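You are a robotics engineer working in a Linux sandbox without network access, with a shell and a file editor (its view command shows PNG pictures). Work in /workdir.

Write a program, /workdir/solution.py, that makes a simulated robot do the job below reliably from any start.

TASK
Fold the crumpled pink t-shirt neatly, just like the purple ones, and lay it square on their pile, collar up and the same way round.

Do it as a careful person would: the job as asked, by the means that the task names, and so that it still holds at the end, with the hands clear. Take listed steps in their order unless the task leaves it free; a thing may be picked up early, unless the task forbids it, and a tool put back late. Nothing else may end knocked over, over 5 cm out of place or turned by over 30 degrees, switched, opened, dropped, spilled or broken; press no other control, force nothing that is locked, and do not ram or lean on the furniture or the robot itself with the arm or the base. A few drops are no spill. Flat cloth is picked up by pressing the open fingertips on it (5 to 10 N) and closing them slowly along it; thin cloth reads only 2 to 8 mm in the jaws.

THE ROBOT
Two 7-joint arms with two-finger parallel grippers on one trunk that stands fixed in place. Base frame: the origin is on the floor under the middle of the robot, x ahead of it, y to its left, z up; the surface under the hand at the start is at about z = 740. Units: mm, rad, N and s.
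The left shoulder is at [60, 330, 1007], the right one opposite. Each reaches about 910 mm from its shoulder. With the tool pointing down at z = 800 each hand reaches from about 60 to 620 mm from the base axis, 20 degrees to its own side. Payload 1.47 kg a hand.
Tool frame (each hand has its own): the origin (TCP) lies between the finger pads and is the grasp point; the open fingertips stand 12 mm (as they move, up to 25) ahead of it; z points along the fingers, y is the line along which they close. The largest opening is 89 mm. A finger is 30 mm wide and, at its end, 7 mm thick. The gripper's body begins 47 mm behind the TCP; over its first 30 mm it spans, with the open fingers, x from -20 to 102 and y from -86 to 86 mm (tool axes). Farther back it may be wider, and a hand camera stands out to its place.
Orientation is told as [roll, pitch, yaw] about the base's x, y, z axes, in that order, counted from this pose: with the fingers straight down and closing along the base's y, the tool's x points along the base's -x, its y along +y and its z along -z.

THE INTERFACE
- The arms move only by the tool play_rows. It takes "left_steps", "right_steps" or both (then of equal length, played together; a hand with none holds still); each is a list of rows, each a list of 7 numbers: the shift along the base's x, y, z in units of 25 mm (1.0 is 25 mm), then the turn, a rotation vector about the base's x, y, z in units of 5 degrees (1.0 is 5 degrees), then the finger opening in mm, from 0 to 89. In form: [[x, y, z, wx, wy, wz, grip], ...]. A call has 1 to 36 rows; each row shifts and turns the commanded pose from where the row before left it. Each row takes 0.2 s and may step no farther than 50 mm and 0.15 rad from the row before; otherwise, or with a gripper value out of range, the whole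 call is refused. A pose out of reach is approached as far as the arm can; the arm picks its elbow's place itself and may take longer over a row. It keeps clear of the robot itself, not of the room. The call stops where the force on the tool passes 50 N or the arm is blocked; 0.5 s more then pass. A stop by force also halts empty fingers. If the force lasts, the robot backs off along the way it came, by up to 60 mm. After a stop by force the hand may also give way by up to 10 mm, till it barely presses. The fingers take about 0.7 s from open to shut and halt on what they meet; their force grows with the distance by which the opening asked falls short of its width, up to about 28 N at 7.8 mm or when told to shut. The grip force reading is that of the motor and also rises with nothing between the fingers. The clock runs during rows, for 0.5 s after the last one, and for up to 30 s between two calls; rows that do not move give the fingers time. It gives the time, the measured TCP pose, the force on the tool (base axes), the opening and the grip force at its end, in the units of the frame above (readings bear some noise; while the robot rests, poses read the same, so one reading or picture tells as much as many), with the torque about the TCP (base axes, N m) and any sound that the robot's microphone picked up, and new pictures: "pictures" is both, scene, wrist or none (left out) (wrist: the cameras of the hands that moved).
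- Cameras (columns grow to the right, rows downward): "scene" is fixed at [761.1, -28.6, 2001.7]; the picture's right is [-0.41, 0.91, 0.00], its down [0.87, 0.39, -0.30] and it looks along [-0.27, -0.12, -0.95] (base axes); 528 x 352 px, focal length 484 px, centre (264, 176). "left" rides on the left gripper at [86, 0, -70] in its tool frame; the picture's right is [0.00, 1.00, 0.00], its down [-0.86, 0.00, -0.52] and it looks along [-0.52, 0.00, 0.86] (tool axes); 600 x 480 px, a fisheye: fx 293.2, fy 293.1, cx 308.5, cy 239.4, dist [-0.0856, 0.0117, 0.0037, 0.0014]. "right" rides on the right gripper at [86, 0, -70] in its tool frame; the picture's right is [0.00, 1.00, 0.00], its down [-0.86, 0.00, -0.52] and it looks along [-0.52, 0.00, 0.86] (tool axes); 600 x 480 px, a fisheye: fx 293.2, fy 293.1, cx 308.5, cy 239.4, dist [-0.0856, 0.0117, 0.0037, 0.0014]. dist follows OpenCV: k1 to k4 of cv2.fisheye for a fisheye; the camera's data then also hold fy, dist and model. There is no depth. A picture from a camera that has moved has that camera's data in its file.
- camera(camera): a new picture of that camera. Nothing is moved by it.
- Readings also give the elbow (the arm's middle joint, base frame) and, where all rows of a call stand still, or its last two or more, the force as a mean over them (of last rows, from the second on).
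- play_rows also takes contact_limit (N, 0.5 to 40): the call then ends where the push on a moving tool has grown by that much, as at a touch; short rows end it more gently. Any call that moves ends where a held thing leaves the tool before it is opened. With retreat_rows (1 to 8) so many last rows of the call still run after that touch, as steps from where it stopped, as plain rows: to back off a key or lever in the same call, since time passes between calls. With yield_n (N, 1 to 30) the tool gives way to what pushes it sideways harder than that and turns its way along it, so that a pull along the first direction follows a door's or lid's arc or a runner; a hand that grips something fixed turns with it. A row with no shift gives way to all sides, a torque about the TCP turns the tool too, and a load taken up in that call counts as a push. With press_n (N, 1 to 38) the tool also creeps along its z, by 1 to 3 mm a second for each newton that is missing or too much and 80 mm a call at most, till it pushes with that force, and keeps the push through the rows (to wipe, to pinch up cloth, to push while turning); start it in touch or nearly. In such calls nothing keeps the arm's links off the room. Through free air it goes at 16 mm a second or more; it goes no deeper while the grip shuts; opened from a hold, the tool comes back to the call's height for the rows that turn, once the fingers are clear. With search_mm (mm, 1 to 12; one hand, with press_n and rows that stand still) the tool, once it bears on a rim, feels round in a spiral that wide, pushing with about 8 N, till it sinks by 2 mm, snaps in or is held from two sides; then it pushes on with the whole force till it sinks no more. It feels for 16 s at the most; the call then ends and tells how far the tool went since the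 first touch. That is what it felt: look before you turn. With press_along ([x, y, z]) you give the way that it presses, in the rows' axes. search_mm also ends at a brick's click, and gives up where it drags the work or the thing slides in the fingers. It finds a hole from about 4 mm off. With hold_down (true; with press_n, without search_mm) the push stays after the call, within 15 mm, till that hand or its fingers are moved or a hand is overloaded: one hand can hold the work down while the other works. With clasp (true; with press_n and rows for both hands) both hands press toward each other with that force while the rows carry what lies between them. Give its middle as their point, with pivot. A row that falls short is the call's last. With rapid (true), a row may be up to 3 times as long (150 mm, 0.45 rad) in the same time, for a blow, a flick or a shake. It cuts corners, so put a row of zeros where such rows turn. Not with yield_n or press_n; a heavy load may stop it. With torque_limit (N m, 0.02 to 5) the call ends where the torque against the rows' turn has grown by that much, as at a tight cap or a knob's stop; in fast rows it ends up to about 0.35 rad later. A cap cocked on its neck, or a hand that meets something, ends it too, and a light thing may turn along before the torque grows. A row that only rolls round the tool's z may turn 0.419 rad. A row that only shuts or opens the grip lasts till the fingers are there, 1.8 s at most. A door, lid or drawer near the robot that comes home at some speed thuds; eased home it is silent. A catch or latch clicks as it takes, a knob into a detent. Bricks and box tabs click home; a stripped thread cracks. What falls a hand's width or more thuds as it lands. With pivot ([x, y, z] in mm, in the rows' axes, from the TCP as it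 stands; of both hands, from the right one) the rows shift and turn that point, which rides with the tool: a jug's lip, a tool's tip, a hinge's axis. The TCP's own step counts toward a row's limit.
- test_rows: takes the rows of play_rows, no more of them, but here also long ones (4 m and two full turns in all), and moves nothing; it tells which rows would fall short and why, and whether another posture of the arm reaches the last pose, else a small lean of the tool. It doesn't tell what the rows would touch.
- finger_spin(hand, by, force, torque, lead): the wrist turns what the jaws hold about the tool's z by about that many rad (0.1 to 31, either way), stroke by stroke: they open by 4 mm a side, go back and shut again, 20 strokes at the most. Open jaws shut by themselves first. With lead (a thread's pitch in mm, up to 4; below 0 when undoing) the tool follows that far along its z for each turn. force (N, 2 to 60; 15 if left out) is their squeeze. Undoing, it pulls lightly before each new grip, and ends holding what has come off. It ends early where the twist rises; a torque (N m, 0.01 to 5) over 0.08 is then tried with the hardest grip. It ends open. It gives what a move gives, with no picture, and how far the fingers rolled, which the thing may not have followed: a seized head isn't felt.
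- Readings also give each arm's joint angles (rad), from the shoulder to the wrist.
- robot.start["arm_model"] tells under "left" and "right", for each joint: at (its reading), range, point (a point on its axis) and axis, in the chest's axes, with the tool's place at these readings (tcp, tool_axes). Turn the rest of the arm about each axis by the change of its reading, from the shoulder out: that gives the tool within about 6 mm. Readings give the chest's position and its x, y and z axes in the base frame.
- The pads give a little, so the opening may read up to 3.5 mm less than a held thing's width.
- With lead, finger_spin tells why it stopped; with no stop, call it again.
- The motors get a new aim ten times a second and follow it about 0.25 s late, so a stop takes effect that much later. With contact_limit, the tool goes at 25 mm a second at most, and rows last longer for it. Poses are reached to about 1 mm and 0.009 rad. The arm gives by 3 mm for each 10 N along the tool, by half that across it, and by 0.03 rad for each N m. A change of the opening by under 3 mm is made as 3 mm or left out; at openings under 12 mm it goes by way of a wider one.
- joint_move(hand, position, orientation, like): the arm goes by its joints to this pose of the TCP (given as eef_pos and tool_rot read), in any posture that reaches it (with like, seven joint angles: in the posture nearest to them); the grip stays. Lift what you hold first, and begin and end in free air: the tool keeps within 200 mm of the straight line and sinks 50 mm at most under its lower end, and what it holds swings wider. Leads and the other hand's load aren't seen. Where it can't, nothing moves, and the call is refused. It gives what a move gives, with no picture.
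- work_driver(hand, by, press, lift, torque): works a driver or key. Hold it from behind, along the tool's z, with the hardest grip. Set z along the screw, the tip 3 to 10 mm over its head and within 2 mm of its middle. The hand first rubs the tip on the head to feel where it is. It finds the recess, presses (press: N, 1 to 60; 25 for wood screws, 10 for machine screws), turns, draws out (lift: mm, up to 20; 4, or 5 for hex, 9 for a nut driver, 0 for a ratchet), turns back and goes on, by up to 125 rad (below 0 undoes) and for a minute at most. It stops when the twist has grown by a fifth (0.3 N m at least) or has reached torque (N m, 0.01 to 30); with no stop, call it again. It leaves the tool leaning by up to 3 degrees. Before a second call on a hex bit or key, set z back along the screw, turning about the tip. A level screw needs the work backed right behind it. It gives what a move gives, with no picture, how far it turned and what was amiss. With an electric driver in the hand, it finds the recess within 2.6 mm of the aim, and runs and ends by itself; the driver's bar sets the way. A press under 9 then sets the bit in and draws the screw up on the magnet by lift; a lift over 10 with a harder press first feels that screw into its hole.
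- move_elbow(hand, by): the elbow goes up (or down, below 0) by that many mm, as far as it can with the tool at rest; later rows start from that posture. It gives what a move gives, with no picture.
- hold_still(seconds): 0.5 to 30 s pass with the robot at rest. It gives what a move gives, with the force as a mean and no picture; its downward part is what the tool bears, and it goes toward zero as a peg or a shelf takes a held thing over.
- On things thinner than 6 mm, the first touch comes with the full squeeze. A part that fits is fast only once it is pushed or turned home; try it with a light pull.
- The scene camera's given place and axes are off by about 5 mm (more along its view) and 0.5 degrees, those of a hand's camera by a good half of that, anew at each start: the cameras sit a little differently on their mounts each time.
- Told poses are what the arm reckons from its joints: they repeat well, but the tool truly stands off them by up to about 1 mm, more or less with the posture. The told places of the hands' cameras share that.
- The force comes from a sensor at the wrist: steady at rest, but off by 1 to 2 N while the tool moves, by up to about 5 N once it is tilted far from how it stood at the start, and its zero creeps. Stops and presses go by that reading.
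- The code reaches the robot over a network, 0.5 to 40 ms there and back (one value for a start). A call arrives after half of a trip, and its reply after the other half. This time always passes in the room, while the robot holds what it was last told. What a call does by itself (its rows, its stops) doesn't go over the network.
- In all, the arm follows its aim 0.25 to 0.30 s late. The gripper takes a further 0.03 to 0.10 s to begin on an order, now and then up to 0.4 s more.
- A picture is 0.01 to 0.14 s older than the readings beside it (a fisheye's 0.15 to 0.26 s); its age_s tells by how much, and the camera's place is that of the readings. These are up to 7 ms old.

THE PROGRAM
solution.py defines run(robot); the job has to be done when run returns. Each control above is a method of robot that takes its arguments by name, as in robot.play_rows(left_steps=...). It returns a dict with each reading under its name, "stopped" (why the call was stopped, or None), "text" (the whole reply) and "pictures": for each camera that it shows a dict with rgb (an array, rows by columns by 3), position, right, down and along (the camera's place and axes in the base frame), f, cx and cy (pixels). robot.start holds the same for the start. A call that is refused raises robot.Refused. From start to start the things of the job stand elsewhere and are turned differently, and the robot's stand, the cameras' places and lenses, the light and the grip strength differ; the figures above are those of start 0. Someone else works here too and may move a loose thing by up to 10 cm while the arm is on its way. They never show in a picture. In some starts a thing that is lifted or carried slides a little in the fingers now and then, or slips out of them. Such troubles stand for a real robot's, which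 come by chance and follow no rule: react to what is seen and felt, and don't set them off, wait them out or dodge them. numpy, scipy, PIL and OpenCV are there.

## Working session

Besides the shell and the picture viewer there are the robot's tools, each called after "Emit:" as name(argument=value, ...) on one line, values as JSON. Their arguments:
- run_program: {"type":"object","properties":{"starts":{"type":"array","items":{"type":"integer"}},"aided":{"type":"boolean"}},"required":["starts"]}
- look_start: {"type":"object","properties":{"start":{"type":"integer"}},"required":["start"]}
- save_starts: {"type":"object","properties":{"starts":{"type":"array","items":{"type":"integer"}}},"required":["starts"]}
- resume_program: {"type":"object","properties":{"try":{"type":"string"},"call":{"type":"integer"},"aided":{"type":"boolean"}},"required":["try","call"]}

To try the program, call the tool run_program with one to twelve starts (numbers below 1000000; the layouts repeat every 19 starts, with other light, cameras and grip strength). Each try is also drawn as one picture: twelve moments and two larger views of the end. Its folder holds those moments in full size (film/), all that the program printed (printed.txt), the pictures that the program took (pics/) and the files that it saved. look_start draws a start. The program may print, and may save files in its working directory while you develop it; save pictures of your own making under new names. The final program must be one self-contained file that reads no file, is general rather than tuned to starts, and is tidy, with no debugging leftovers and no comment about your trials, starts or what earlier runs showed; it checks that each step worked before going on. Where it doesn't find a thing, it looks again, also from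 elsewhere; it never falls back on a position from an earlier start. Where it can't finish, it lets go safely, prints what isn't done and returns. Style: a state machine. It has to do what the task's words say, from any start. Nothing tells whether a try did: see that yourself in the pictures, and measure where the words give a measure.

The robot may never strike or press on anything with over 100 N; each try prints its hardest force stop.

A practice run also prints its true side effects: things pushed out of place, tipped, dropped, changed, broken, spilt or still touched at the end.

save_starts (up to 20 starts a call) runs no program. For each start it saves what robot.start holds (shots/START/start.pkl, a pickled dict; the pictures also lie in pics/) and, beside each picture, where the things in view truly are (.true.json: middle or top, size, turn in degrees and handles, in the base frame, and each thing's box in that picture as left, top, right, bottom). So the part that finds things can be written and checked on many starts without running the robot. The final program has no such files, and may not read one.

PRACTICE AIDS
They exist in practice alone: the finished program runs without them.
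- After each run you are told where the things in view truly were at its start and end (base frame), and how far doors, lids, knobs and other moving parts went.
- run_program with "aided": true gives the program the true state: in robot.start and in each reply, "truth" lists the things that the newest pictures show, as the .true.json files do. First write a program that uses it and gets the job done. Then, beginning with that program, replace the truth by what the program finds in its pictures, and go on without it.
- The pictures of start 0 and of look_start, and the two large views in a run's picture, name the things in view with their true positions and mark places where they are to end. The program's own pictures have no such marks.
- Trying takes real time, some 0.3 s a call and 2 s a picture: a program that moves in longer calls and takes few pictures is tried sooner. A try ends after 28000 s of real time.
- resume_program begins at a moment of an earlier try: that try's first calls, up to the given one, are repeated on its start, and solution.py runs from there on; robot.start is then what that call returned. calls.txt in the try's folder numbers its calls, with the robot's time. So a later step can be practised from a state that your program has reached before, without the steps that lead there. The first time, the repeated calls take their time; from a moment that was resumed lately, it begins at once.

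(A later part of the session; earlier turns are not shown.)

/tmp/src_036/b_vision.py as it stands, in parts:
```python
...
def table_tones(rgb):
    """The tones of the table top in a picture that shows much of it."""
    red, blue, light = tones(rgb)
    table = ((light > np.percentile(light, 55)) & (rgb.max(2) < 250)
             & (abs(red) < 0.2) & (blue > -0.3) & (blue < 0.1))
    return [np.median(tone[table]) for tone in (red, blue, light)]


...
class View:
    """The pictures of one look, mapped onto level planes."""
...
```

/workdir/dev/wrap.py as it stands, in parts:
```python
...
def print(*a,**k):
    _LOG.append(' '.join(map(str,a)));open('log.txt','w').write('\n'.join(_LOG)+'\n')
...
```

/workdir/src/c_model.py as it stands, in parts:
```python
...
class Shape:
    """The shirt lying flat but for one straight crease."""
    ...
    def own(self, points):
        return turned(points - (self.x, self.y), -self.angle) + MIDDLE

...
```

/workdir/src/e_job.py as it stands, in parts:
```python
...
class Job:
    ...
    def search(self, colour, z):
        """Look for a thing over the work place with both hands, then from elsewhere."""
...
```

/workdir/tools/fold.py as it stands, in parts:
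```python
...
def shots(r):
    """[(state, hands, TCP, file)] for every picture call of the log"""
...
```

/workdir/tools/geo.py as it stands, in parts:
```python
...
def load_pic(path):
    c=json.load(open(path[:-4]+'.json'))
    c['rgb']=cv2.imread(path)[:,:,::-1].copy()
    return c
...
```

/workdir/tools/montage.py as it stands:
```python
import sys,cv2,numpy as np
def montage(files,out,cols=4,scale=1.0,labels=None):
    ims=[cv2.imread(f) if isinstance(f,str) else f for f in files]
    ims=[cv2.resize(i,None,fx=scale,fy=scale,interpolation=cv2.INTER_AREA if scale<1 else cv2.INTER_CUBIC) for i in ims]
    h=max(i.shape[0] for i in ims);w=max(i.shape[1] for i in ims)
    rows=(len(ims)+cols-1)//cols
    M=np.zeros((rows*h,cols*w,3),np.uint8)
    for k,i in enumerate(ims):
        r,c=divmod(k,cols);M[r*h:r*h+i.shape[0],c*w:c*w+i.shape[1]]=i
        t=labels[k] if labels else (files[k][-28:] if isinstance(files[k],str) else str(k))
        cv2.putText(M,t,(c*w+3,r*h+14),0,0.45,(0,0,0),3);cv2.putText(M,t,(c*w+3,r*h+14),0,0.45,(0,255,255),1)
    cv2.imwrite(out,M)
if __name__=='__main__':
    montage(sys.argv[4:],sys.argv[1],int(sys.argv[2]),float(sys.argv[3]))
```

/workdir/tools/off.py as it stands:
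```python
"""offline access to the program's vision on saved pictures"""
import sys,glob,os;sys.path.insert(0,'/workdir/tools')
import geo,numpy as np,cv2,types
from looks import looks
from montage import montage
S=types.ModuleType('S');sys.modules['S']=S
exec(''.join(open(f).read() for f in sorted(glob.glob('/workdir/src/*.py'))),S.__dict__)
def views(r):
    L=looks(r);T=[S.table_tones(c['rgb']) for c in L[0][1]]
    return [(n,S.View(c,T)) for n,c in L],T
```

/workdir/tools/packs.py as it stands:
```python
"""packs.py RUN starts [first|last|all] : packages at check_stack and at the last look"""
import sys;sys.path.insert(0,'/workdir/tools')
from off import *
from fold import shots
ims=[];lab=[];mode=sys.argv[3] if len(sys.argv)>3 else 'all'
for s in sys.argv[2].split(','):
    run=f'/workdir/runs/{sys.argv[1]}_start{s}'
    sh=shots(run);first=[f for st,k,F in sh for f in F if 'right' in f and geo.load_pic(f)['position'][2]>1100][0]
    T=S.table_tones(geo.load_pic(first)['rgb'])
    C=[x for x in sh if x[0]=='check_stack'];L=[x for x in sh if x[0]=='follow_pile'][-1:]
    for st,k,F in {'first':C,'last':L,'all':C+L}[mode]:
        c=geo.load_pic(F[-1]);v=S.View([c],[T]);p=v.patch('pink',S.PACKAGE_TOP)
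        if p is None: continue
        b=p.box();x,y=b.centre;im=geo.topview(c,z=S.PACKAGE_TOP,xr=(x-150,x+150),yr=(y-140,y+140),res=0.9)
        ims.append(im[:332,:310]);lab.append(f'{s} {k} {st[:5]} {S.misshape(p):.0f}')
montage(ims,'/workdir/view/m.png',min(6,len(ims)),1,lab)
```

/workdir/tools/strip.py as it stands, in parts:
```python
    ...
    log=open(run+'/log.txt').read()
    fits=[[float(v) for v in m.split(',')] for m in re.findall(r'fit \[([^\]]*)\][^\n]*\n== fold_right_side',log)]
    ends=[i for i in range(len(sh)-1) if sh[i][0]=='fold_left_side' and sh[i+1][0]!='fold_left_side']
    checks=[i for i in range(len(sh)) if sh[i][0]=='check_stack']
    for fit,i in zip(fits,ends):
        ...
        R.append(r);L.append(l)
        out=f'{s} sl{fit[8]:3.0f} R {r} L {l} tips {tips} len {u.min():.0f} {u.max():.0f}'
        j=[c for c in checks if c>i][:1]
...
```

```bash
cd /workdir && sed -n '/== draw_pile/,$p' runs/038_start57/log.txt | grep -v "    T " | sed -E 's/\.0//g; s/, /,/g' | cut -c1-260 | head -50; grep -m3 "    P " runs/038_start57/log.txt; cat tools/elbow.py; cat runs/038_start57/printed.txt | tail
```

```text
== draw_pile
#120 t=304.9 n=4 dt=1.6 real=2  L[450,401,1220,180,0,0] F[0,0.4,0.4] w88.9 e[64,351,1304] q[0.3,-0.2,-0.4,1.5,-0.1,1.8,-0.1]
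#121 t=307.2 n=8 dt=2.3 real=3 PIC R[760,-139,1100,180,30,0] F[-0.3,0.3,0] w88.9 e[232,-227,1227] q[0.7,0.6,-0.6,1.1,0.2,1,0.2]
    P [([891,-143,792],-90),([897,-149,771],-89),([900,-145,750],-91)]
   box [ 888. -140.] 0 218 182 fill 0.91
#122 t=309.7 n=9 dt=2.5 real=2  R[885,-140,832,180,55,0] F[0,0,-0.2] w79.4 e[324,-202,1058] q[0.5,1.2,-0.5,1.1,0.3,-0,0.3]
#123 t=316.4 n=31 dt=6.7 real=20  R[644,102,818,180,42,0] F[3.3,-1.6,9.3] w80.5 e[149,-70,1122] q[1.4,1.1,-0.9,1.6,0.4,0.3,0.7]
#124 t=317.8 n=3 dt=1.4 real=3  R[639,104,889,180,41,0] F[-0.4,0,0] w79.4 e[136,-85,1159] q[1.4,0.9,-0.9,1.6,0.3,0.4,0.7]
#125 t=320.2 n=9 dt=2.4 real=3  L[464,343,1127,180,0,0] F[-0.3,-0.1,0] w88.9 e[44,353,1303] q[0.3,-0.2,-0.3,1.8,-0.1,1.6,0] R[478,-139,1103,180,4,1] F[0.2,0.6,0.4] w79.4 e[120,-392,1292] q[1.8,-0.3,-1.1,1.8,-0.3,1.4,0.7]
    STOPPED stopped in row 9 (right hand): the arm was blocked (forearm on something outside); the commanded pose is now the measured one
    ! the right forearm leant on something,up to 20 N
Trouble: stopped in row 9 (right hand): the arm was blocked (forearm on something outside); the commanded pose is now the measured one
== let_go
#126 t=322.3 n=6 dt=2.1 real=2  L[463,344,1107,180,0,0] F[0.6,-0.1,-2.8] w49.7 e[41,354,1303] q[0.3,-0.3,-0.3,1.9,-0.1,1.5,0] R[476,-136,1090,180,4,0] F[0.8,-0.1,0] w49.7 e[120,-392,1292] q[1.8,-0.3,-1.1,1.8,-0.3,1.4,0.7]
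    STOPPED stopped in row 5 (right hand): the arm was blocked (forearm on something outside); the commanded pose is now the measured one
    ! the right forearm leant on something,up to 28 N
Trouble: stopped in row 5 (right hand): the arm was blocked (forearm on something outside); the commanded pose is now the measured one
== let_go
#127 t=323.9 n=6 dt=1.6 real=1  L[464,343,1090,180,0,0] F[0.6,0.1,-2.3] w49.7 e[40,353,1303] q[0.3,-0.3,-0.3,1.9,-0.1,1.5,0] R[476,-135,1077,180,4,0] F[1.2,-0.2,-0.3] w49.7 e[119,-391,1292] q[1.7,-0.3,-1.1,1.9,-0.3,1.4,0.7]
    STOPPED stopped in row 5 (right hand): the arm was blocked; the commanded pose is now the measured one
    ! the right forearm leant on something,up to 35 N
Trouble: stopped in row 5 (right hand): the arm was blocked; the commanded pose is now the measured one
== let_go
#128 t=325.3 n=5 dt=1.4 real=1  L[464,345,1075,180,0,0] F[0,0.5,-3.4] w49.7 e[39,353,1303] q[0.3,-0.3,-0.3,2,-0.1,1.4,0] R[474,-132,1063,181,4,0] F[0.5,-0.6,0.4] w49.7 e[118,-391,1293] q[1.7,-0.3,-1.1,1.9,-0.3,1.3,0.7]
    STOPPED stopped in row 5 (right hand): the arm was blocked; the commanded pose is now the measured one
    ! the right forearm leant on something,up to 31 N
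Trouble: stopped in row 5 (right hand): the arm was blocked; the commanded pose is now the measured one
== let_go
#129 t=326.9 n=5 dt=1.6 real=1  L[465,344,1002,180,0,0] F[-0.1,0.2,0.4] w49.7 e[43,352,1303] q[0.3,-0.2,-0.3,2.2,-0.1,1.2,0] R[474,-132,1000,181,4,0] F[-0.4,0.3,0.1] w49.7 e[120,-387,1293] q[1.8,-0.3,-1.2,2.1,-0.3,1.2,0.7]
    ! the right forearm leant on something,up to 22 N
== take_off
#130 t=328.8 n=3 dt=1.9 real=2  L[465,343,1046,180,0,0] F[-0.1,0,0.5] w49.7 e[37,353,1303] q[0.3,-0.3,-0.3,2.1,-0.1,1.3,0] R[466,-134,1042,182,3,-1] F[-0.2,-0.3,0] w49.7 e[106,-377,1297] q[1.6,-0.3,-1,2,-0.3,1.3,0.6]
    STOPPED stopped in row 3 (right hand): the arm was blocked (forearm on something outside); the commanded pose is now the measured one
    ! the right forearm leant on something,up to 72 N
Trouble: stopped in row 3 (right hand): the arm was blocked (forearm on something outside); the commanded pose is now the measured one
== let_go
dev stop
END t 328.8 real 1682 edge 268 collar 300 cy 90
    P [([891.0, -143.0, 792.0], -90.0), ([897.0, -149.0, 771.0], -89.0), ([900.0, -145.0, 750.0], -91.0)]
    P [([897.0, -149.0, 771.0], -89.0), ([891.0, -143.0, 792.0], -90.0)]
    P [([897.0, -149.0, 771.0], -89.0), ([891.0, -143.0, 792.0], -90.0)]
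import re,sys,glob
for r in sorted(glob.glob(f'/workdir/runs/{sys.argv[1]}_start*'),key=lambda r:int(r.split('start')[1])):
    best=(0,'');bl=(999,'')
    for l in open(r+'/log.txt'):
        m=re.search(r'R(\[[^]]*\]) F\S+ w\S+ e(\[[^]]*\]) q(\S+)',l)
        if m and eval(m[2])[1]<best[0]: best=(eval(m[2])[1],l.split()[0]+m[1]+m[3])
        m=re.search(r'L(\[[^]]*\]) F\S+ w\S+ e(\[[^]]*\]) q(\S+)',l)
        if m and eval(m[2])[1]<bl[0]: bl=(eval(m[2])[1],l.split()[0]+m[1])
    print(r.split('/')[-1],best,bl)
```

View /workdir/runs/038_start57/film.png

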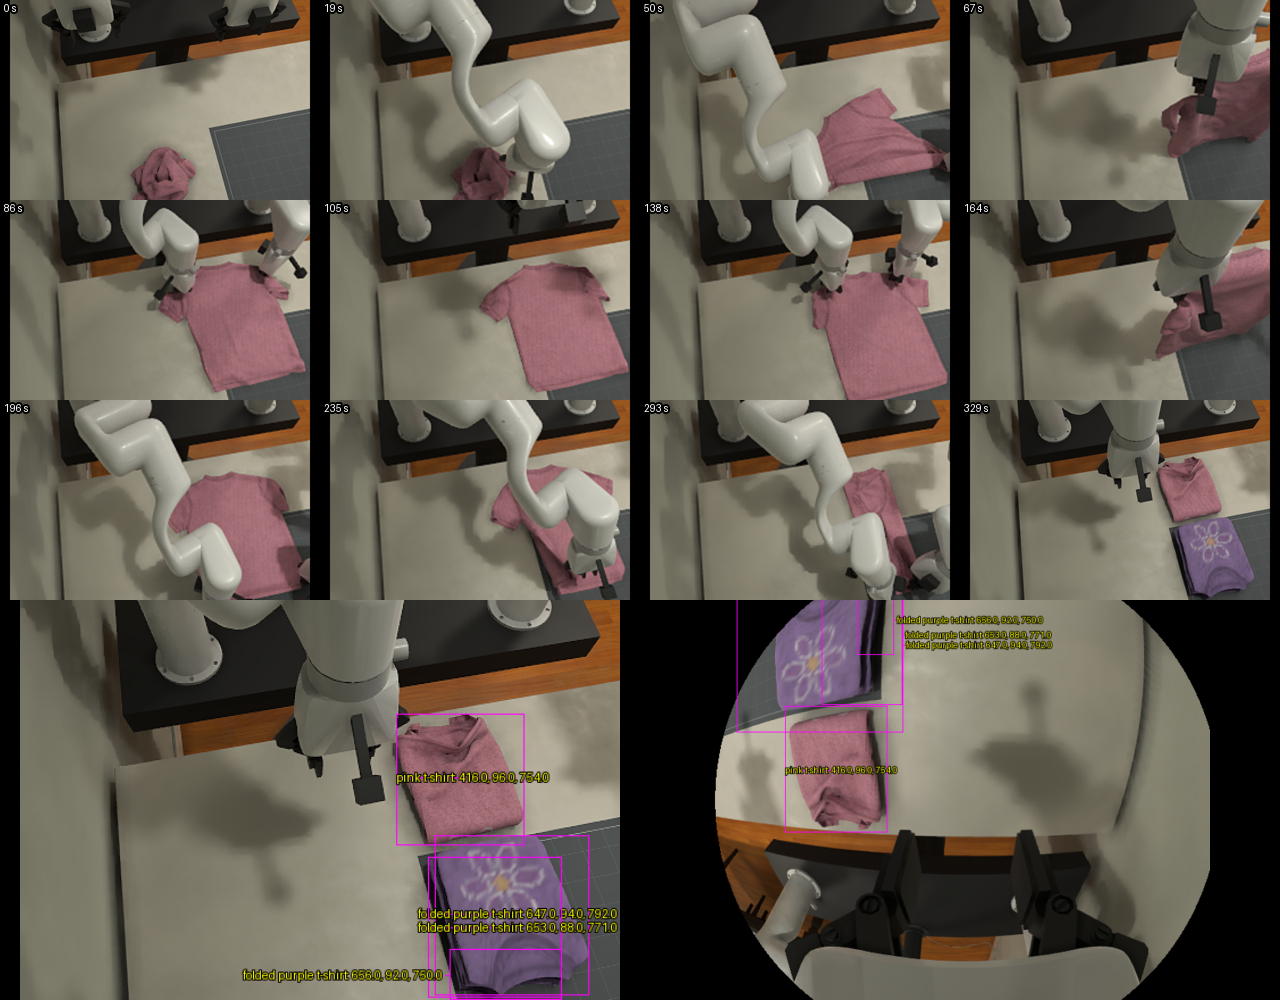

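```bash
cd /workdir && cat > tools/elbow2.py <<'EOF'
import re,sys,glob
for r in sorted(sum((glob.glob(f'/workdir/runs/{k}_start*') for k in sys.argv[1].split(',')),[]),key=lambda r:(r.split('/')[-1][:3],int(r.split('start')[1]))):
    st='';out={};py=None;lean=0
    for l in open(r+'/log.txt'):
        if l.startswith('== ') and 'hang_and' not in l: st=l.split()[1]
        if py is None and (m:=re.search(r'box \[\s*\S+\s+(-[0-9]+)',l)): py=int(m[1])
        if 'leant' in l: lean+=1
        m=re.search(r'R(\[[^]]*\]) F\S+ w\S+ e(\[[^]]*\]) q(\S+)',l)
        if m and eval(m[2])[1]<-338 and eval(m[2])[1]<out.get(st,(0,))[0]: out[st]=(eval(m[2])[1],l.split()[0],eval(m[1])[:3],eval(m[3])[:3])
    print(r.split('/')[-1],py,'LEANT' if lean else '',str(out).replace(' ','').replace("'",''))
EOF
python tools/elbow2.py 036,038
```

```text
036_start39 -140  {draw_pile:(-362,#95,[467,-160,1121],[1.4,-0.2,-0.9])}
036_start45 -144  {draw_pile:(-372,#95,[465,-159,1120],[1.5,-0.2,-0.9])}
036_start47 -191  {spread:(-345,#40,[340,-110,1197],[0.5,-0.3,0.1]),fold_left_side:(-347,#68,[450,-267,1220],[0.6,-0.2,-0.4]),turn_hem_back:(-347,#86,[301,-11,894],[0.9,-0.2,-0.0]),draw_pile:(-429,#94,[465,-206,1120],[1.6,-0.4,-1.0]),return_pile:(-340,#124,[712,-198,895],[-0.2,0.6,0.5])}
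036_start48 -189  {spread:(-339,#59,[342,-97,1197],[0.5,-0.3,0.2])}
036_start49 -138  {hang_up:(-339,#165,[518,-290,775],[-0.1,0.3,0.2])}
036_start50 -191  {spread:(-352,#85,[348,-104,1197],[0.7,-0.3,-0.0])}
036_start51 -185  {stretch:(-351,#20,[340,-205,1105],[0.2,-0.6,0.1]),spread:(-344,#80,[340,-91,1197],[0.6,-0.3,0.1]),fold_right_side:(-339,#101,[388,-113,897],[0.9,-0.2,-0.3]),fold_left_side:(-353,#107,[449,-260,1220],[0.8,-0.2,-0.5]),turn_hem_back:(-349,#125,[297,2,896],[1.1,-0.2,-0.2]),take_off:(-351,#166,[370,-207,955],[0.3,-0.5,0.1])}
036_start52 -237  {spread:(-345,#45,[348,-148,1197],[0.4,-0.4,0.1]),draw_pile:(-367,#97,[515,-250,1120],[1.6,-0.2,-1.3]),take_off:(-342,#132,[760,-242,1101],[-0.2,0.5,0.5]),hang_up:(-360,#158,[519,-290,775],[-0.4,0.3,0.4]),stretch:(-342,#169,[700,-222,773],[-0.1,0.9,0.4])}
036_start53 -238  {hang_up:(-363,#148,[420,-275,1190],[0.3,-0.5,-0.1]),stretch:(-363,#19,[340,-183,1104],[0.4,-0.5,0.1]),spread:(-369,#65,[340,-148,1197],[0.6,-0.4,-0.0]),fold_right_side:(-343,#76,[445,-202,897],[0.8,-0.2,-0.4]),fold_left_side:(-362,#82,[450,-310,1220],[0.7,-0.2,-0.5]),turn_hem_back:(-363,#100,[324,-52,893],[0.9,-0.3,-0.1]),lay_hem_on_pile:(-341,#115,[320,-84,897],[0.5,-0.3,0.2]),take_off:(-362,#143,[752,-260,1100],[-0.4,0.5,0.7])}
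036_start54 -288  {stretch:(-345,#19,[340,-178,1105],[0.2,-0.5,0.2]),spread:(-359,#48,[340,-148,1197],[0.5,-0.4,0.0]),fold_right_side:(-341,#68,[458,-220,897],[0.7,-0.1,-0.4]),fold_left_side:(-360,#74,[450,-310,1220],[0.7,-0.2,-0.5]),turn_hem_back:(-372,#98,[307,-51,893],[0.9,-0.3,-0.1]),lay_hem_on_pile:(-340,#113,[312,-80,897],[0.5,-0.3,0.2]),return_pile:(-366,#136,[707,-290,764],[-0.2,0.7,0.3]),follow_pile:(-355,#139,[734,-290,1104],[-0.4,0.3,0.5])}
036_start55 -141  {}
036_start56 -240  {spread:(-355,#39,[340,-150,1197],[0.5,-0.4,0.1]),survey:(-340,#42,[465,-250,1122],[0.4,-0.2,-0.1]),fold_left_side:(-356,#90,[449,-310,1220],[0.6,-0.2,-0.5]),turn_hem_back:(-376,#108,[300,-60,893],[0.8,-0.4,-0.0]),lay_hem_on_pile:(-341,#121,[318,-92,897],[0.5,-0.3,0.1]),return_pile:(-356,#145,[706,-242,897],[-0.3,0.5,0.5]),follow_pile:(-345,#147,[760,-242,1101],[-0.2,0.5,0.5])}
038_start57 -139 LEANT {fold_left_side:(-346,#100,[449,-219,1219],[0.9,-0.2,-0.6]),draw_pile:(-392,#125,[478,-139,1103],[1.8,-0.3,-1.1]),let_go:(-392,#126,[476,-136,1090],[1.8,-0.3,-1.1]),take_off:(-377,#130,[466,-134,1042],[1.6,-0.3,-1.0])}
038_start59 -191  {stretch:(-345,#20,[380,-188,1104],[0.3,-0.4,0.1]),spread:(-359,#76,[348,-98,1197],[0.9,-0.3,-0.2]),turn_hem_back:(-348,#120,[357,-33,895],[1.2,-0.2,-0.5]),lay_hem_on_pile:(-365,#164,[451,-141,1020],[1.3,-0.2,-0.8]),fold_collar_over:(-367,#171,[450,-142,1021],[1.3,-0.2,-0.8])}
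038_start60 -186  {hang_up:(-339,#6,[520,-279,1190],[0.3,-0.2,-0.1]),stretch:(-364,#19,[340,-180,1106],[0.4,-0.5,0.1]),spread:(-343,#103,[340,-55,1198],[1.0,-0.2,-0.2]),fold_left_side:(-362,#129,[450,-219,1219],[1.3,-0.2,-0.8]),draw_pile:(-388,#153,[466,-160,1120],[1.7,-0.3,-1.1]),take_off:(-364,#206,[373,-193,948],[0.5,-0.4,-0.1])}
038_start61 -186  {spread:(-351,#98,[340,-100,1196],[0.7,-0.3,0.0]),fold_left_side:(-353,#134,[449,-260,1219],[0.8,-0.2,-0.5]),turn_hem_back:(-350,#152,[301,-1,893],[1.1,-0.2,-0.2]),draw_pile:(-428,#159,[465,-200,1120],[1.7,-0.4,-1.0])}
038_start62 -189  {stretch:(-346,#20,[340,-189,1105],[0.2,-0.6,0.2]),fold_left_side:(-339,#64,[450,-219,1220],[0.7,-0.1,-0.4]),draw_pile:(-393,#89,[466,-159,1120],[1.7,-0.3,-1.1]),take_off:(-360,#132,[368,-192,952],[0.4,-0.4,0.0]),hang_up:(-392,#144,[238,-170,897],[0.4,-0.8,0.3])}
038_start65 -139  {stretch:(-358,#245,[701,-224,772],[-0.2,0.9,0.5]),fold_left_side:(-340,#121,[450,-220,1220],[0.8,-0.1,-0.4]),draw_pile:(-380,#146,[466,-159,1120],[1.6,-0.3,-1.0]),hang_up:(-362,#234,[470,-290,775],[-0.6,0.2,0.6])}
038_start68 -141  {}
038_start70 -187  {stretch:(-371,#20,[341,-186,1105],[0.4,-0.5,0.0]),fold_left_side:(-346,#79,[450,-219,1220],[1.0,-0.1,-0.6]),draw_pile:(-372,#244,[466,-159,1121],[1.5,-0.2,-1.0]),take_off:(-362,#133,[365,-192,954],[0.4,-0.4,0.0])}
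038_start71 -239  {stretch:(-353,#20,[380,-176,1104],[0.4,-0.4,0.1]),spread:(-387,#74,[348,-146,1197],[0.9,-0.4,-0.3]),survey:(-339,#86,[515,-250,1120],[1.2,-0.1,-1.0]),turn_hem_back:(-339,#131,[352,-53,897],[0.7,-0.2,0.0]),take_off:(-349,#187,[760,-238,1101],[-0.3,0.5,0.6]),hang_up:(-354,#192,[421,-256,1190],[0.3,-0.5,-0.0])}
038_start72 -236  {hang_up:(-339,#6,[530,-311,1190],[0.2,-0.2,-0.2]),stretch:(-369,#20,[341,-190,1105],[0.4,-0.5,0.0]),survey:(-346,#41,[465,-201,1119],[0.7,-0.2,-0.3]),spread:(-356,#54,[341,-99,1197],[0.8,-0.3,-0.1]),fold_left_side:(-359,#80,[450,-260,1219],[0.9,-0.2,-0.6]),turn_hem_back:(-350,#102,[294,5,892],[1.1,-0.2,-0.2]),return_pile:(-366,#138,[701,-243,763],[-0.2,0.8,0.4]),follow_pile:(-354,#141,[728,-242,1107],[-0.4,0.4,0.7])}
038_start73 -289  {stretch:(-343,#19,[340,-201,1105],[0.2,-0.6,0.2]),spread:(-352,#42,[341,-153,1196],[0.4,-0.4,0.1]),survey:(-346,#55,[465,-250,1120],[0.5,-0.2,-0.2]),fold_right_side:(-345,#65,[441,-213,897],[0.7,-0.2,-0.3]),fold_left_side:(-357,#71,[450,-310,1220],[0.7,-0.2,-0.5]),turn_hem_back:(-383,#89,[283,-49,894],[0.9,-0.4,-0.1]),lay_hem_on_pile:(-354,#279,[302,-101,898],[0.5,-0.4,0.1]),take_off:(-377,#141,[731,-294,1104],[-0.6,0.4,0.8]),hang_up:(-365,#146,[420,-310,1190],[0.3,-0.5,-0.1]),draw_pile:(-452,#273,[465,-250,1119],[1.5,-0.5,-1.0]),return_pile:(-343,#303,[480,-262,762],[-0.2,0.2,0.2])}
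038_start74 -137  {}
```

```bash
cd /workdir && tac runs/038_start73/log.txt | sed '/== check_stack/q' | tac | sed -E 's/\.0//g; s/, /,/g; s/T \[.*\]\] neck/neck/; s/ e\[[^]]*\] q\[[^]]*\]//g' | cut -c1-200; for s in 74 68 70 72 62 59 61 65; do echo "--- $s"; grep -m1 "    P " runs/038_start$s/log.txt; tac runs/038_start$s/log.txt | sed '/== check_stack/q' | tac | grep -E "    P |n=6 dt=1.[789] real=[0-9]+  |dt=([89]|1[0-9])\." | sed -E 's/\.0//g; s/, /,/g; s/T \[.*\]\] neck/neck/; s/ e\[.*//' | cut -c1-200; done; python tools/surveys.py 038 74,68,71,60,57,59,61 1 7
```

```text
== check_stack
#291 t=686.2 n=15 dt=3.7 real=3  L[449,310,1221,180,0,0] F[0.1,0.2,-0.4] w27.5
#292 t=690.7 n=16 dt=4.5 real=4 PIC R[553,0,1191,180,14,0] F[1.2,-0.8,-1.1] w88.8
    neck [725,-3,804] open 0.28 top 847 corners [[509,89,818],[527,-99,829],[726,-87,819],[722,79,818]]
    P [([617,7,792],-91),([631,-8,750],-93)]
   box [624.5   1.9] 2.5 225 204 fill 0.87
   MIS 21 size 225 204 tips [-12,-6] fill 87
   box [624.5   1.9] 2.5 225 204 fill 0.87
   CHECK far,left / near,right [[3,6],[-7,8]] neat True
== return_pile
#293 t=693.1 n=7 dt=2.4 real=2  R[449,-310,1220,180,0,0] F[1.3,-0.9,-1] w88.8
#294 t=698 n=18 dt=4.9 real=4  L[617,142,771,270,0,-19] F[0.2,0.4,-0.5] w70.5
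#295 t=699.7 n=6 dt=1.7 real=2  L[618,142,762,270,0,-19] F[-0.9,0.7,3.7] w70.8
#296 t=711.8 n=30 dt=12.1 real=85  L[616,-148,763,270,0,-19] F[0.2,3.6,3.2] w68.5
#297 t=713.6 n=4 dt=1.8 real=3  L[616,-100,895,270,0,-19] F[0.4,0.5,-0.4] w70.8
== follow_pile
#298 t=716.6 n=12 dt=3 real=2  L[449,310,1220,180,0,0] F[0.3,0.1,-0.4] w70.8
#299 t=718 n=4 dt=1.4 real=2 PIC R[552,-262,1190,180,14,0] F[1.1,-1.3,-0.8] w88.8
    neck [728,-272,804] open 0.28 top 847 corners [[514,-172,818],[525,-363,824],[725,-356,818],[727,-188,818]]
    P [([620,-246,792],-93),([632,-262,750],-93)]
   box [ 628.5 -262.9] 1.5 223 203 fill 0.87
   MIS 24 size 223 203 tips [-15,-9] fill 87
   box [ 628.5 -262.9] 1.5 223 203 fill 0.87
== return_pile
#300 t=721.2 n=12 dt=3.2 real=3  R[459,-262,770,179,19,0] F[1,-1.1,-0.9] w70
#301 t=724.2 n=6 dt=3 real=2  R[460,-262,762,179,19,0] F[-2.2,-2.2,9.9] w70.5
#302 t=725.3 n=27 dt=1.1 real=1  R[467,-261,762,179,19,0] F[1.3,-0.8,-1.1] w70
    STOPPED stopped in row 2 (right hand): the held thing left the tool; the commanded pose is now the measured one
#303 t=726.6 n=27 dt=1.3 real=1  R[480,-262,762,179,19,0] F[2,-1.3,2.3] w70
    STOPPED stopped in row 3 (right hand): the force on the tool changed by as much as was asked; the commanded pose now lies on the row's line,as far along as the tool got
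Trouble: stopped in row 3 (right hand): the force on the tool changed by as much as was asked; the commanded pose now lies on the row's line,as far along as the tool got
== let_go
dev stop
END t 726.6 real 3112 edge 218 collar 300 cy 0
--- 74
    P [([941.0, -143.0, 792.0], -90.0), ([947.0, -149.0, 771.0], -89.0), ([950.0, -145.0, 750.0], -91.0)]
    P [([690,93,792],-90),([696,87,771],-89),([699,91,750],-91)]
#197 t=512.3 n=6 dt=1.8 real=2  L[680,238,762,270,0,-19] F[0.2,-0.3,4.4] w70.6
#198 t=523.1 n=27 dt=10.8 real=108  L[679,-21,762,270,0,-19] F[0.5,3.2,3.9] w70.6
    P [([691,-128,792],-93),([694,-136,771],-92),([697,-135,750],-93)]
#204 t=547 n=29 dt=11.9 real=91  R[798,-140,762,180,19,0] F[-1.8,0.3,2.5] w70.6
    P [([927,-134,792],-91),([931,-142,771],-91),([934,-141,750],-91)]
--- 68
    P [([941.0, -143.0, 792.0], -90.0), ([947.0, -149.0, 771.0], -89.0), ([950.0, -145.0, 750.0], -91.0)]
    P [([732,59,792],-91),([734,52,771],-90),([739,56,750],-93)]
#334 t=813.8 n=6 dt=1.8 real=2  L[725,202,762,270,0,-19] F[-2.2,-0.1,4.6] w70.8
#335 t=823.2 n=23 dt=9.4 real=67  L[720,-20,762,271,1,-19] F[-0.1,2.8,4.7] w70.8
    P [([734,-128,792],-92),([736,-135,771],-91),([739,-133,750],-92)]
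#340 t=833.9 n=6 dt=1.8 real=2  R[570,-126,762,178,19,-1] F[-1.5,-0.8,4.9] w70
#341 t=843.5 n=23 dt=9.6 real=65  R[795,-143,762,181,19,0] F[-2.9,0.1,3.8] w70
    P [([927,-135,792],-91),([929,-142,771],-90),([933,-139,750],-90)]
--- 70
    P [([841.0, -193.0, 792.0], -90.0), ([847.0, -199.0, 771.0], -89.0), ([850.0, -195.0, 750.0], -91.0)]
    P [([646,114,792],-87),([651,110,771],-86),([656,114,750],-89)]
#277 t=681.7 n=6 dt=1.8 real=1  L[628,257,766,272,1,-19] F[-0.9,0.2,0.9] w69.6
#278 t=695.4 n=33 dt=13.7 real=103  L[636,-68,763,270,0,-19] F[-1.5,3.1,4.2] w70
    P [([652,-174,792],-93),([655,-182,771],-92),([657,-181,750],-93)]
#283 t=706.7 n=6 dt=1.8 real=2  R[481,-173,762,178,19,-1] F[-1.4,-1.1,4.4] w70.8
#284 t=716.4 n=23 dt=9.7 real=65  R[707,-188,763,180,19,0] F[-2.5,-0.1,3.3] w68.8
    P [([839,-182,792],-92),([841,-190,771],-92),([843,-188,750],-91)]
--- 72
    P [([841.0, -243.0, 792.0], -90.0), ([847.0, -249.0, 771.0], -89.0), ([850.0, -245.0, 750.0], -91.0)]
    P [([629,37,792],-92),([632,29,771],-91),([638,33,750],-94)]
#131 t=327.1 n=6 dt=1.8 real=2  L[626,182,762,268,-1,-19] F[-2,0.6,3.6] w70.8
#132 t=339.7 n=31 dt=12.6 real=163  L[621,-121,762,270,0,-19] F[-1.7,4.4,5.1] w70.5
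    P [([628,-227,792],-93),([632,-236,771],-92),([635,-235,750],-93)]
#137 t=351.2 n=6 dt=1.8 real=2  R[463,-225,762,178,19,-1] F[-1.7,-0.3,6] w70.8
#138 t=361.4 n=25 dt=10.2 real=135  R[701,-243,763,180,19,0] F[-3.2,-0.2,5] w70
    P [([830,-235,792],-92),([834,-243,771],-92),([837,-242,750],-92)]
--- 62
    P [([841.0, -194.0, 792.0], -90.0), ([847.0, -200.0, 771.0], -89.0), ([850.0, -196.0, 750.0], -91.0)]
    P [([633,88,792],-92),([637,80,771],-91),([642,83,750],-93)]
#265 t=674.8 n=6 dt=1.7 real=2  L[631,231,763,270,0,-19] F[-0.4,-0.5,4.5] w69.9
#266 t=687.8 n=31 dt=13 real=96  L[629,-75,763,270,0,-19] F[0.1,2.3,3.9] w69.9
    P [([636,-181,792],-93),([640,-191,771],-92),([642,-190,750],-93)]
#271 t=699.3 n=6 dt=1.7 real=1  R[474,-185,763,180,19,0] F[-1.4,0.4,2] w69.9
#272 t=709.5 n=24 dt=10.2 real=74  R[710,-193,763,180,19,0] F[-2.8,-0.2,3.5] w70.3
    P [([839,-187,792],-93),([843,-196,771],-92),([846,-195,750],-92)]
--- 59
    P [([941.0, -193.0, 792.0], -90.0), ([947.0, -199.0, 771.0], -89.0), ([950.0, -195.0, 750.0], -91.0)]
    P [([693,48,792],-84),([699,46,771],-83),([704,50,750],-86)]
#181 t=453.9 n=6 dt=1.8 real=2  L[676,190,763,276,2,-19] F[-2.1,0.2,4.4] w70.4
#182 t=464.9 n=27 dt=11 real=141  L[690,-70,763,270,0,-19] F[0.1,2.8,3.4] w70.4
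    P [([699,-178,792],-92),([702,-186,771],-92),([705,-185,750],-93)]
#189 t=480.6 n=6 dt=1.8 real=2  R[536,-172,762,177,19,-1] F[-1.6,-0.7,4.8] w70
#190 t=492 n=28 dt=11.4 real=157  R[809,-191,763,180,19,0] F[-3.7,-0.6,4.8] w70
    P [([938,-189,792],-91),([942,-196,771],-91),([945,-193,750],-91)]
--- 61
    P [([891.0, -194.0, 792.0], -90.0), ([897.0, -200.0, 771.0], -89.0), ([900.0, -196.0, 750.0], -91.0)]
    P [([644,57,771],-88),([648,61,750],-90)]
#181 t=455.1 n=6 dt=1.8 real=2  L[628,208,764,272,1,-19] F[0.1,0.4,0.8] w70.1
#182 t=466.8 n=28 dt=11.7 real=128  L[635,-71,763,270,0,-19] F[0,3.2,4.1] w70.4
    P [([648,-185,771],-92),([650,-184,750],-93)]
#187 t=478.4 n=6 dt=1.7 real=2  R[477,-180,762,180,19,0] F[-1.5,-0.1,3.4] w70.4
#188 t=490.2 n=29 dt=11.8 real=131  R[756,-189,762,180,19,0] F[-2.5,-0.1,3.2] w70.7
    P [([890,-192,771],-91),([893,-190,750],-91)]
--- 65
    P [([891.0, -144.0, 792.0], -90.0), ([897.0, -150.0, 771.0], -89.0), ([900.0, -146.0, 750.0], -91.0)]
    P [([634,105,792],-92),([655,79,771],-91),([661,82,750],-94)]
#324 t=804.8 n=6 dt=1.8 real=2  L[641,240,763,269,0,-19] F[-1.8,0.4,5.6] w70.3
#325 t=815.8 n=27 dt=11 real=78  L[641,-20,763,268,-1,-19] F[-0.2,3.8,5.2] w70.3
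    P [([632,-118,792],-95),([655,-137,771],-93),([657,-136,750],-95)]
#330 t=828.2 n=6 dt=1.7 real=1  R[472,-136,762,179,19,0] F[-0.9,-0.7,3.3] w69.5
#331 t=840.3 n=29 dt=12.1 real=80  R[758,-133,762,178,19,-1] F[-3.7,-0.9,5] w69.9
    P [([880,-118,792],-95),([894,-137,750],-94)]
```

View /workdir/view/m.png

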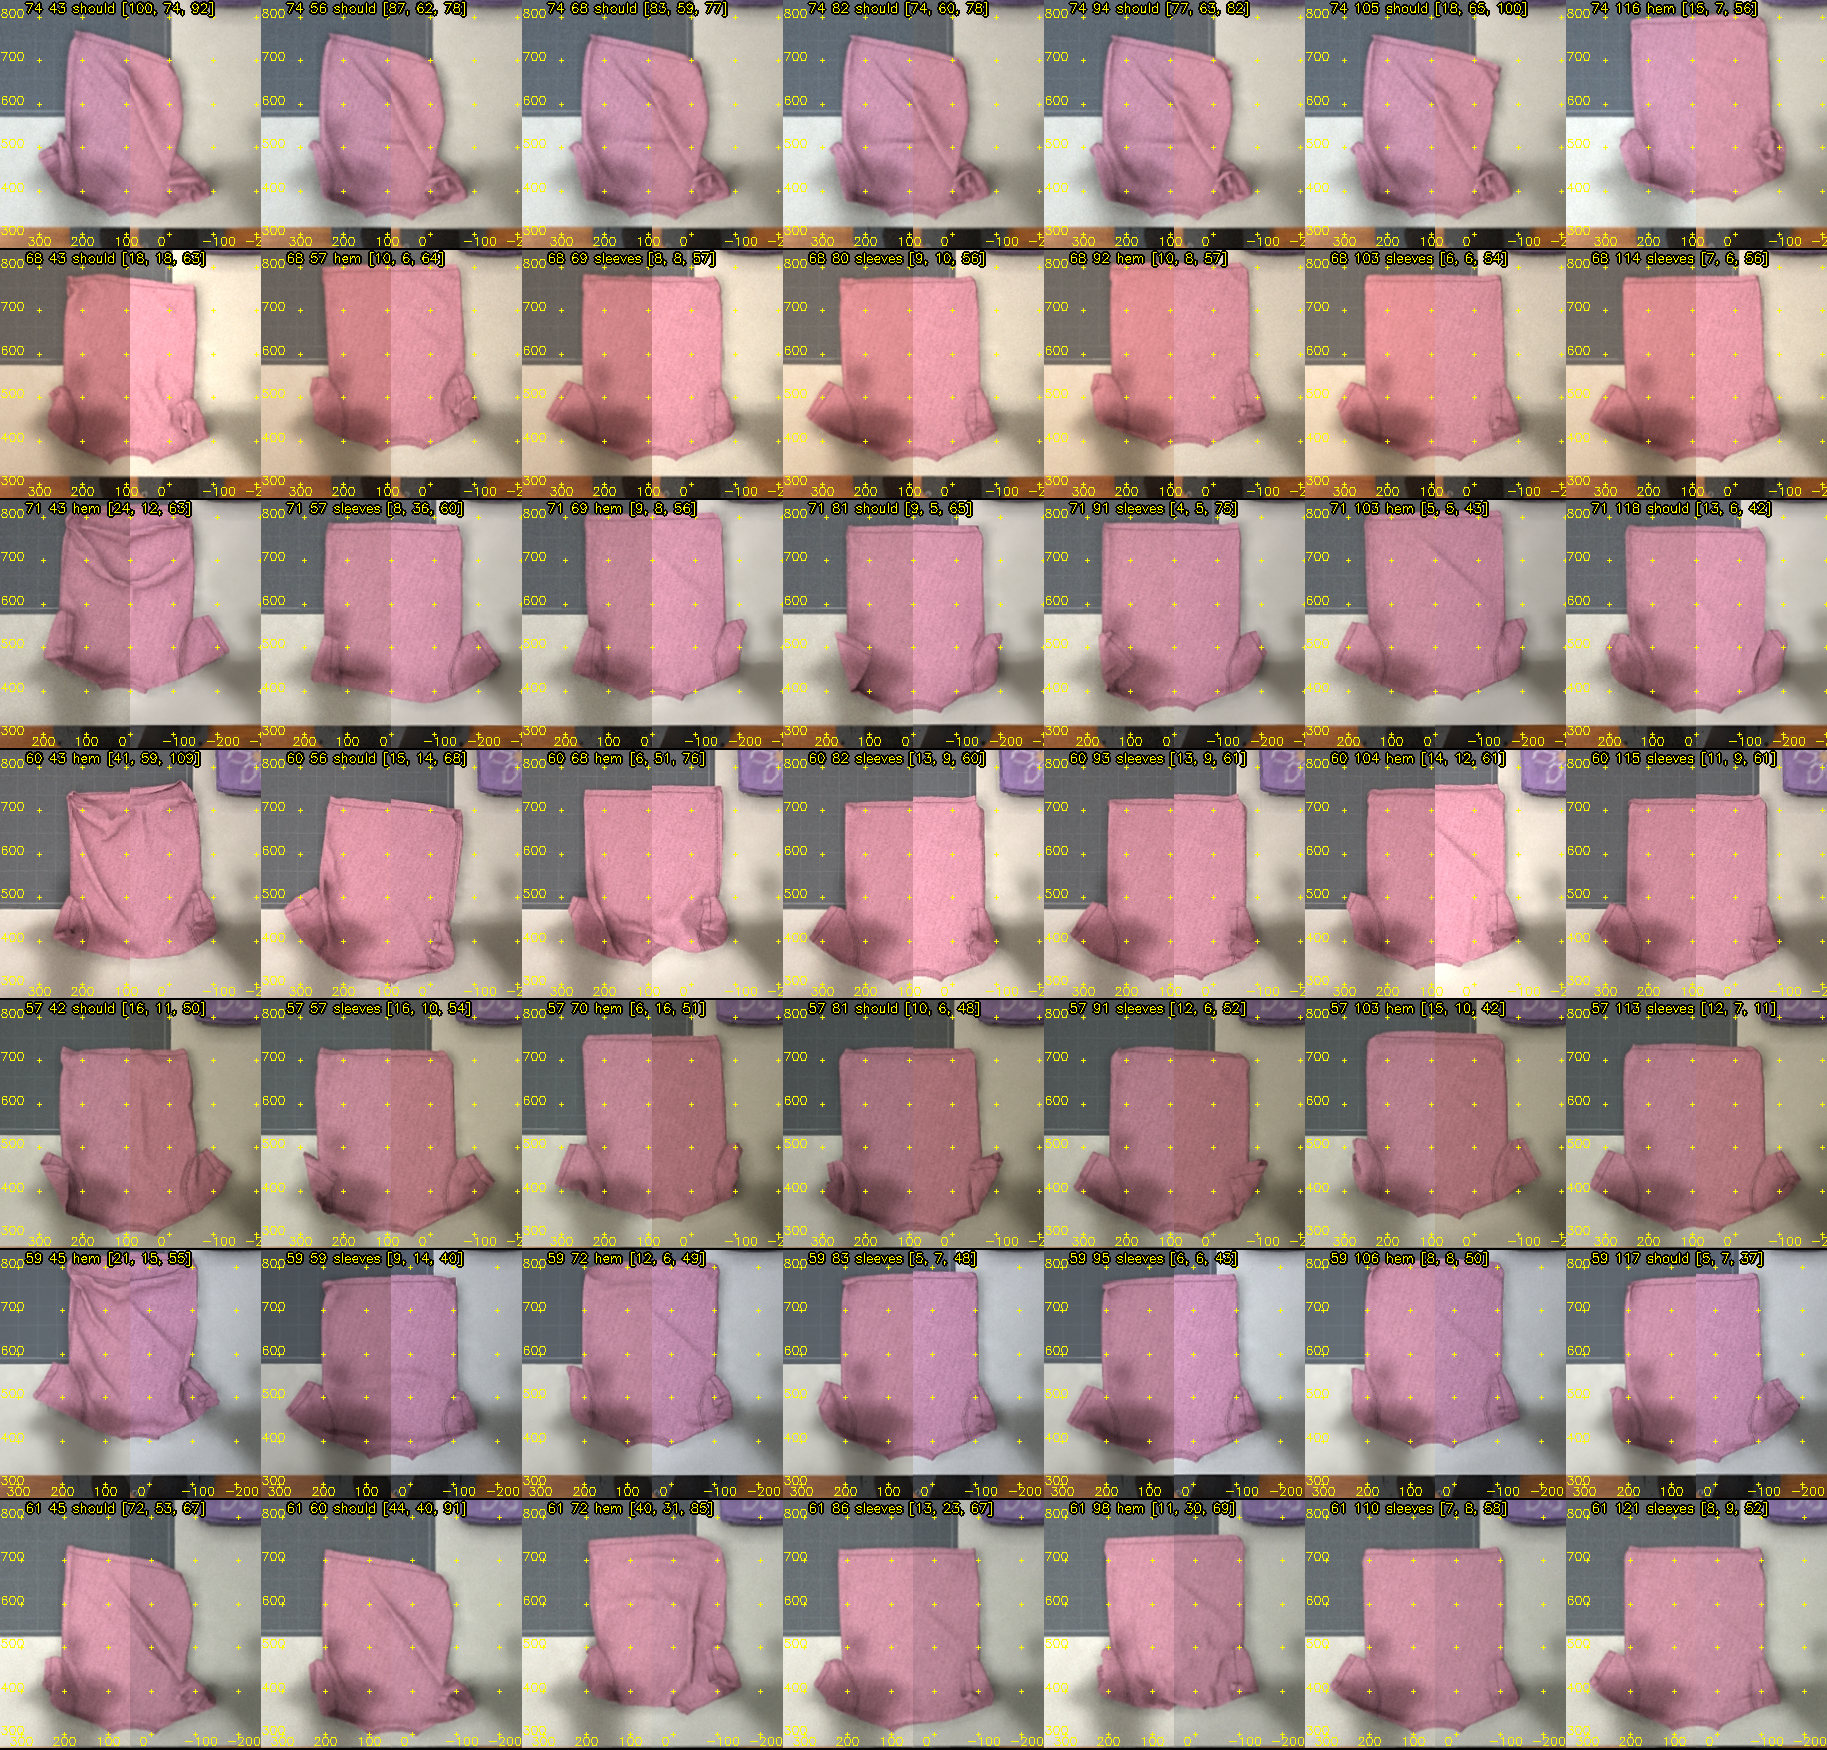

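```bash
cd /workdir && cat > tools/strip2.py <<'EOF'
"""strip2.py RUN starts : right half width and collar tips: flat, after each look of the right fold, and after the left"""
import sys,re;sys.path.insert(0,'/workdir/tools')
from off import *
from fold import shots
A={}
for s in sys.argv[2].split(','):
    run=f'/workdir/runs/{sys.argv[1]}_start{s}'
    sh=shots(run);T={}
    for h in('left','right'):
        T[h]=S.table_tones(geo.load_pic([f for st,k,F in sh for f in F if h in os.path.basename(f)][0])['rgb'])
    def patch(F,z):
        return S.View([geo.load_pic(f) for f in F],[T['left' if 'left' in os.path.basename(f) else 'right'] for f in F]).patch('pink',z)
    log=open(run+'/log.txt').read()
    fits=[[float(v) for v in m.split(',')] for m in re.findall(r'fit \[([^\]]*)\][^\n]*\n== fold_right_side',log)]
    beg=[i for i in range(len(sh)-1) if sh[i+1][0]=='fold_right_side' and sh[i][0]!='fold_right_side']
    mid=[i for i in range(len(sh)-1) if sh[i][0]=='fold_right_side' and sh[i+1][0]!='fold_right_side']
    ends=[i for i in range(len(sh)-1) if sh[i][0]=='fold_left_side' and sh[i+1][0]!='fold_left_side']
    for fit,*I in zip(fits,beg,mid,ends):
        shape=S.Shape(*fit[:5]);out=f'{s} sl{fit[8]:3.0f}'
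        for n,i in enumerate(I):
            p=patch(sh[i][2],748);u,v=shape.own(p.outline).T
            r=[round(v[abs(u-a)<6].max()) for a in(200,385)];l=[round(-v[abs(u-a)<6].min()) for a in(200,385)]
            tips=[round(v[np.argmax(np.where(sd*v>20,u,0))]) for sd in(1,-1)]
            out+=f' | R{r} L{l} t{tips}';A.setdefault(n,[]).append(r+l+tips)
        print(out.replace(', ',','))
for n in A: print(n,np.round(np.median(A[n],0)))
EOF
python tools/strip2.py 036 54,53,51,56,47,39,45,52,48,50,55,49 | tail -3; python tools/strip2.py 038 74,68,70,72,73,71,60,62,57,59,61,65; python tools/packs.py 038 74,68,70,72,73,71,60,62,57,59,61,65 first
```

```text
0 [160. 154. 159. 146.  52. -48.]
1 [ 86.  86. 156. 134.  53. -46.]
2 [ 86.  81.  88.  90.  47. -48.]
74 sl 52 | R[159,159] L[156,131] t[56,-42] | R[83,85] L[151,125] t[56,-42] | R[83,81] L[79,83] t[52,-48]
68 sl 32 | R[159,156] L[158,147] t[52,-46] | R[99,91] L[154,131] t[58,-42] | R[99,93] L[85,81] t[56,-42]
68 sl 27 | R[157,148] L[153,146] t[54,-34] | R[77,90] L[153,142] t[58,-42] | R[83,90] L[77,86] t[56,-40]
70 sl 12 | R[158,165] L[161,150] t[51,-43] | R[74,79] L[157,142] t[61,-41] | R[75,75] L[81,86] t[55,-45]
70 sl 15 | R[156,167] L[157,142] t[59,-43] | R[76,88] L[157,130] t[61,-41] | R[72,85] L[81,82] t[57,-41]
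72 sl 12 | R[158,153] L[158,147] t[55,-47] | R[64,83] L[154,137] t[57,-43] | R[64,83] L[76,89] t[53,-47]
73 sl 25 | R[157,160] L[160,122] t[53,-47] | R[79,82] L[156,114] t[53,-45] | R[79,80] L[76,86] t[51,-46]
73 sl 23 | R[155,157] L[156,137] t[58,-42] | R[91,85] L[153,131] t[50,-44] | R[89,85] L[81,84] t[50,-42]
71 sl 16 | R[162,148] L[158,146] t[58,-36] | R[78,80] L[156,128] t[54,-38] | R[82,76] L[76,82] t[50,-54]
60 sl 10 | R[160,142] L[160,134] t[52,-48] | R[64,66] L[156,118] t[56,-44] | R[60,64] L[84,84] t[58,-42]
62 sl 28 | R[159,139] L[159,129] t[46,-46] | R[75,81] L[159,131] t[48,-46] | R[79,85] L[91,75] t[50,-40]
62 sl 12 | R[157,157] L[159,141] t[52,-44] | R[75,75] L[157,135] t[56,-46] | R[79,77] L[71,83] t[54,-42]
57 sl 11 | R[160,155] L[162,151] t[57,-43] | R[70,81] L[156,133] t[59,-37] | R[72,79] L[78,83] t[57,-45]
59 sl 37 | R[157,162] L[162,156] t[48,-42] | R[75,72] L[162,150] t[52,-46] | R[81,90] L[73,60] t[70,-25]
61 sl 48 | R[159,136] L[159,134] t[57,-43] | R[77,92] L[147,118] t[63,-39] | R[75,88] L[85,86] t[55,-41]
65 sl 22 | R[159,164] L[159,142] t[55,-49] | R[75,80] L[158,146] t[53,-45] | R[81,82] L[78,78] t[51,-45]
65 sl  9 | R[154,162] L[151,138] t[61,-43] | R[89,90] L[151,140] t[61,-39] | R[94,88] L[77,85] t[57,-41]
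0 [158. 157. 159. 142.  55. -43.]
1 [ 76.  82. 156. 131.  56. -42.]
2 [ 79.  83.  78.  83.  55. -42.]
```

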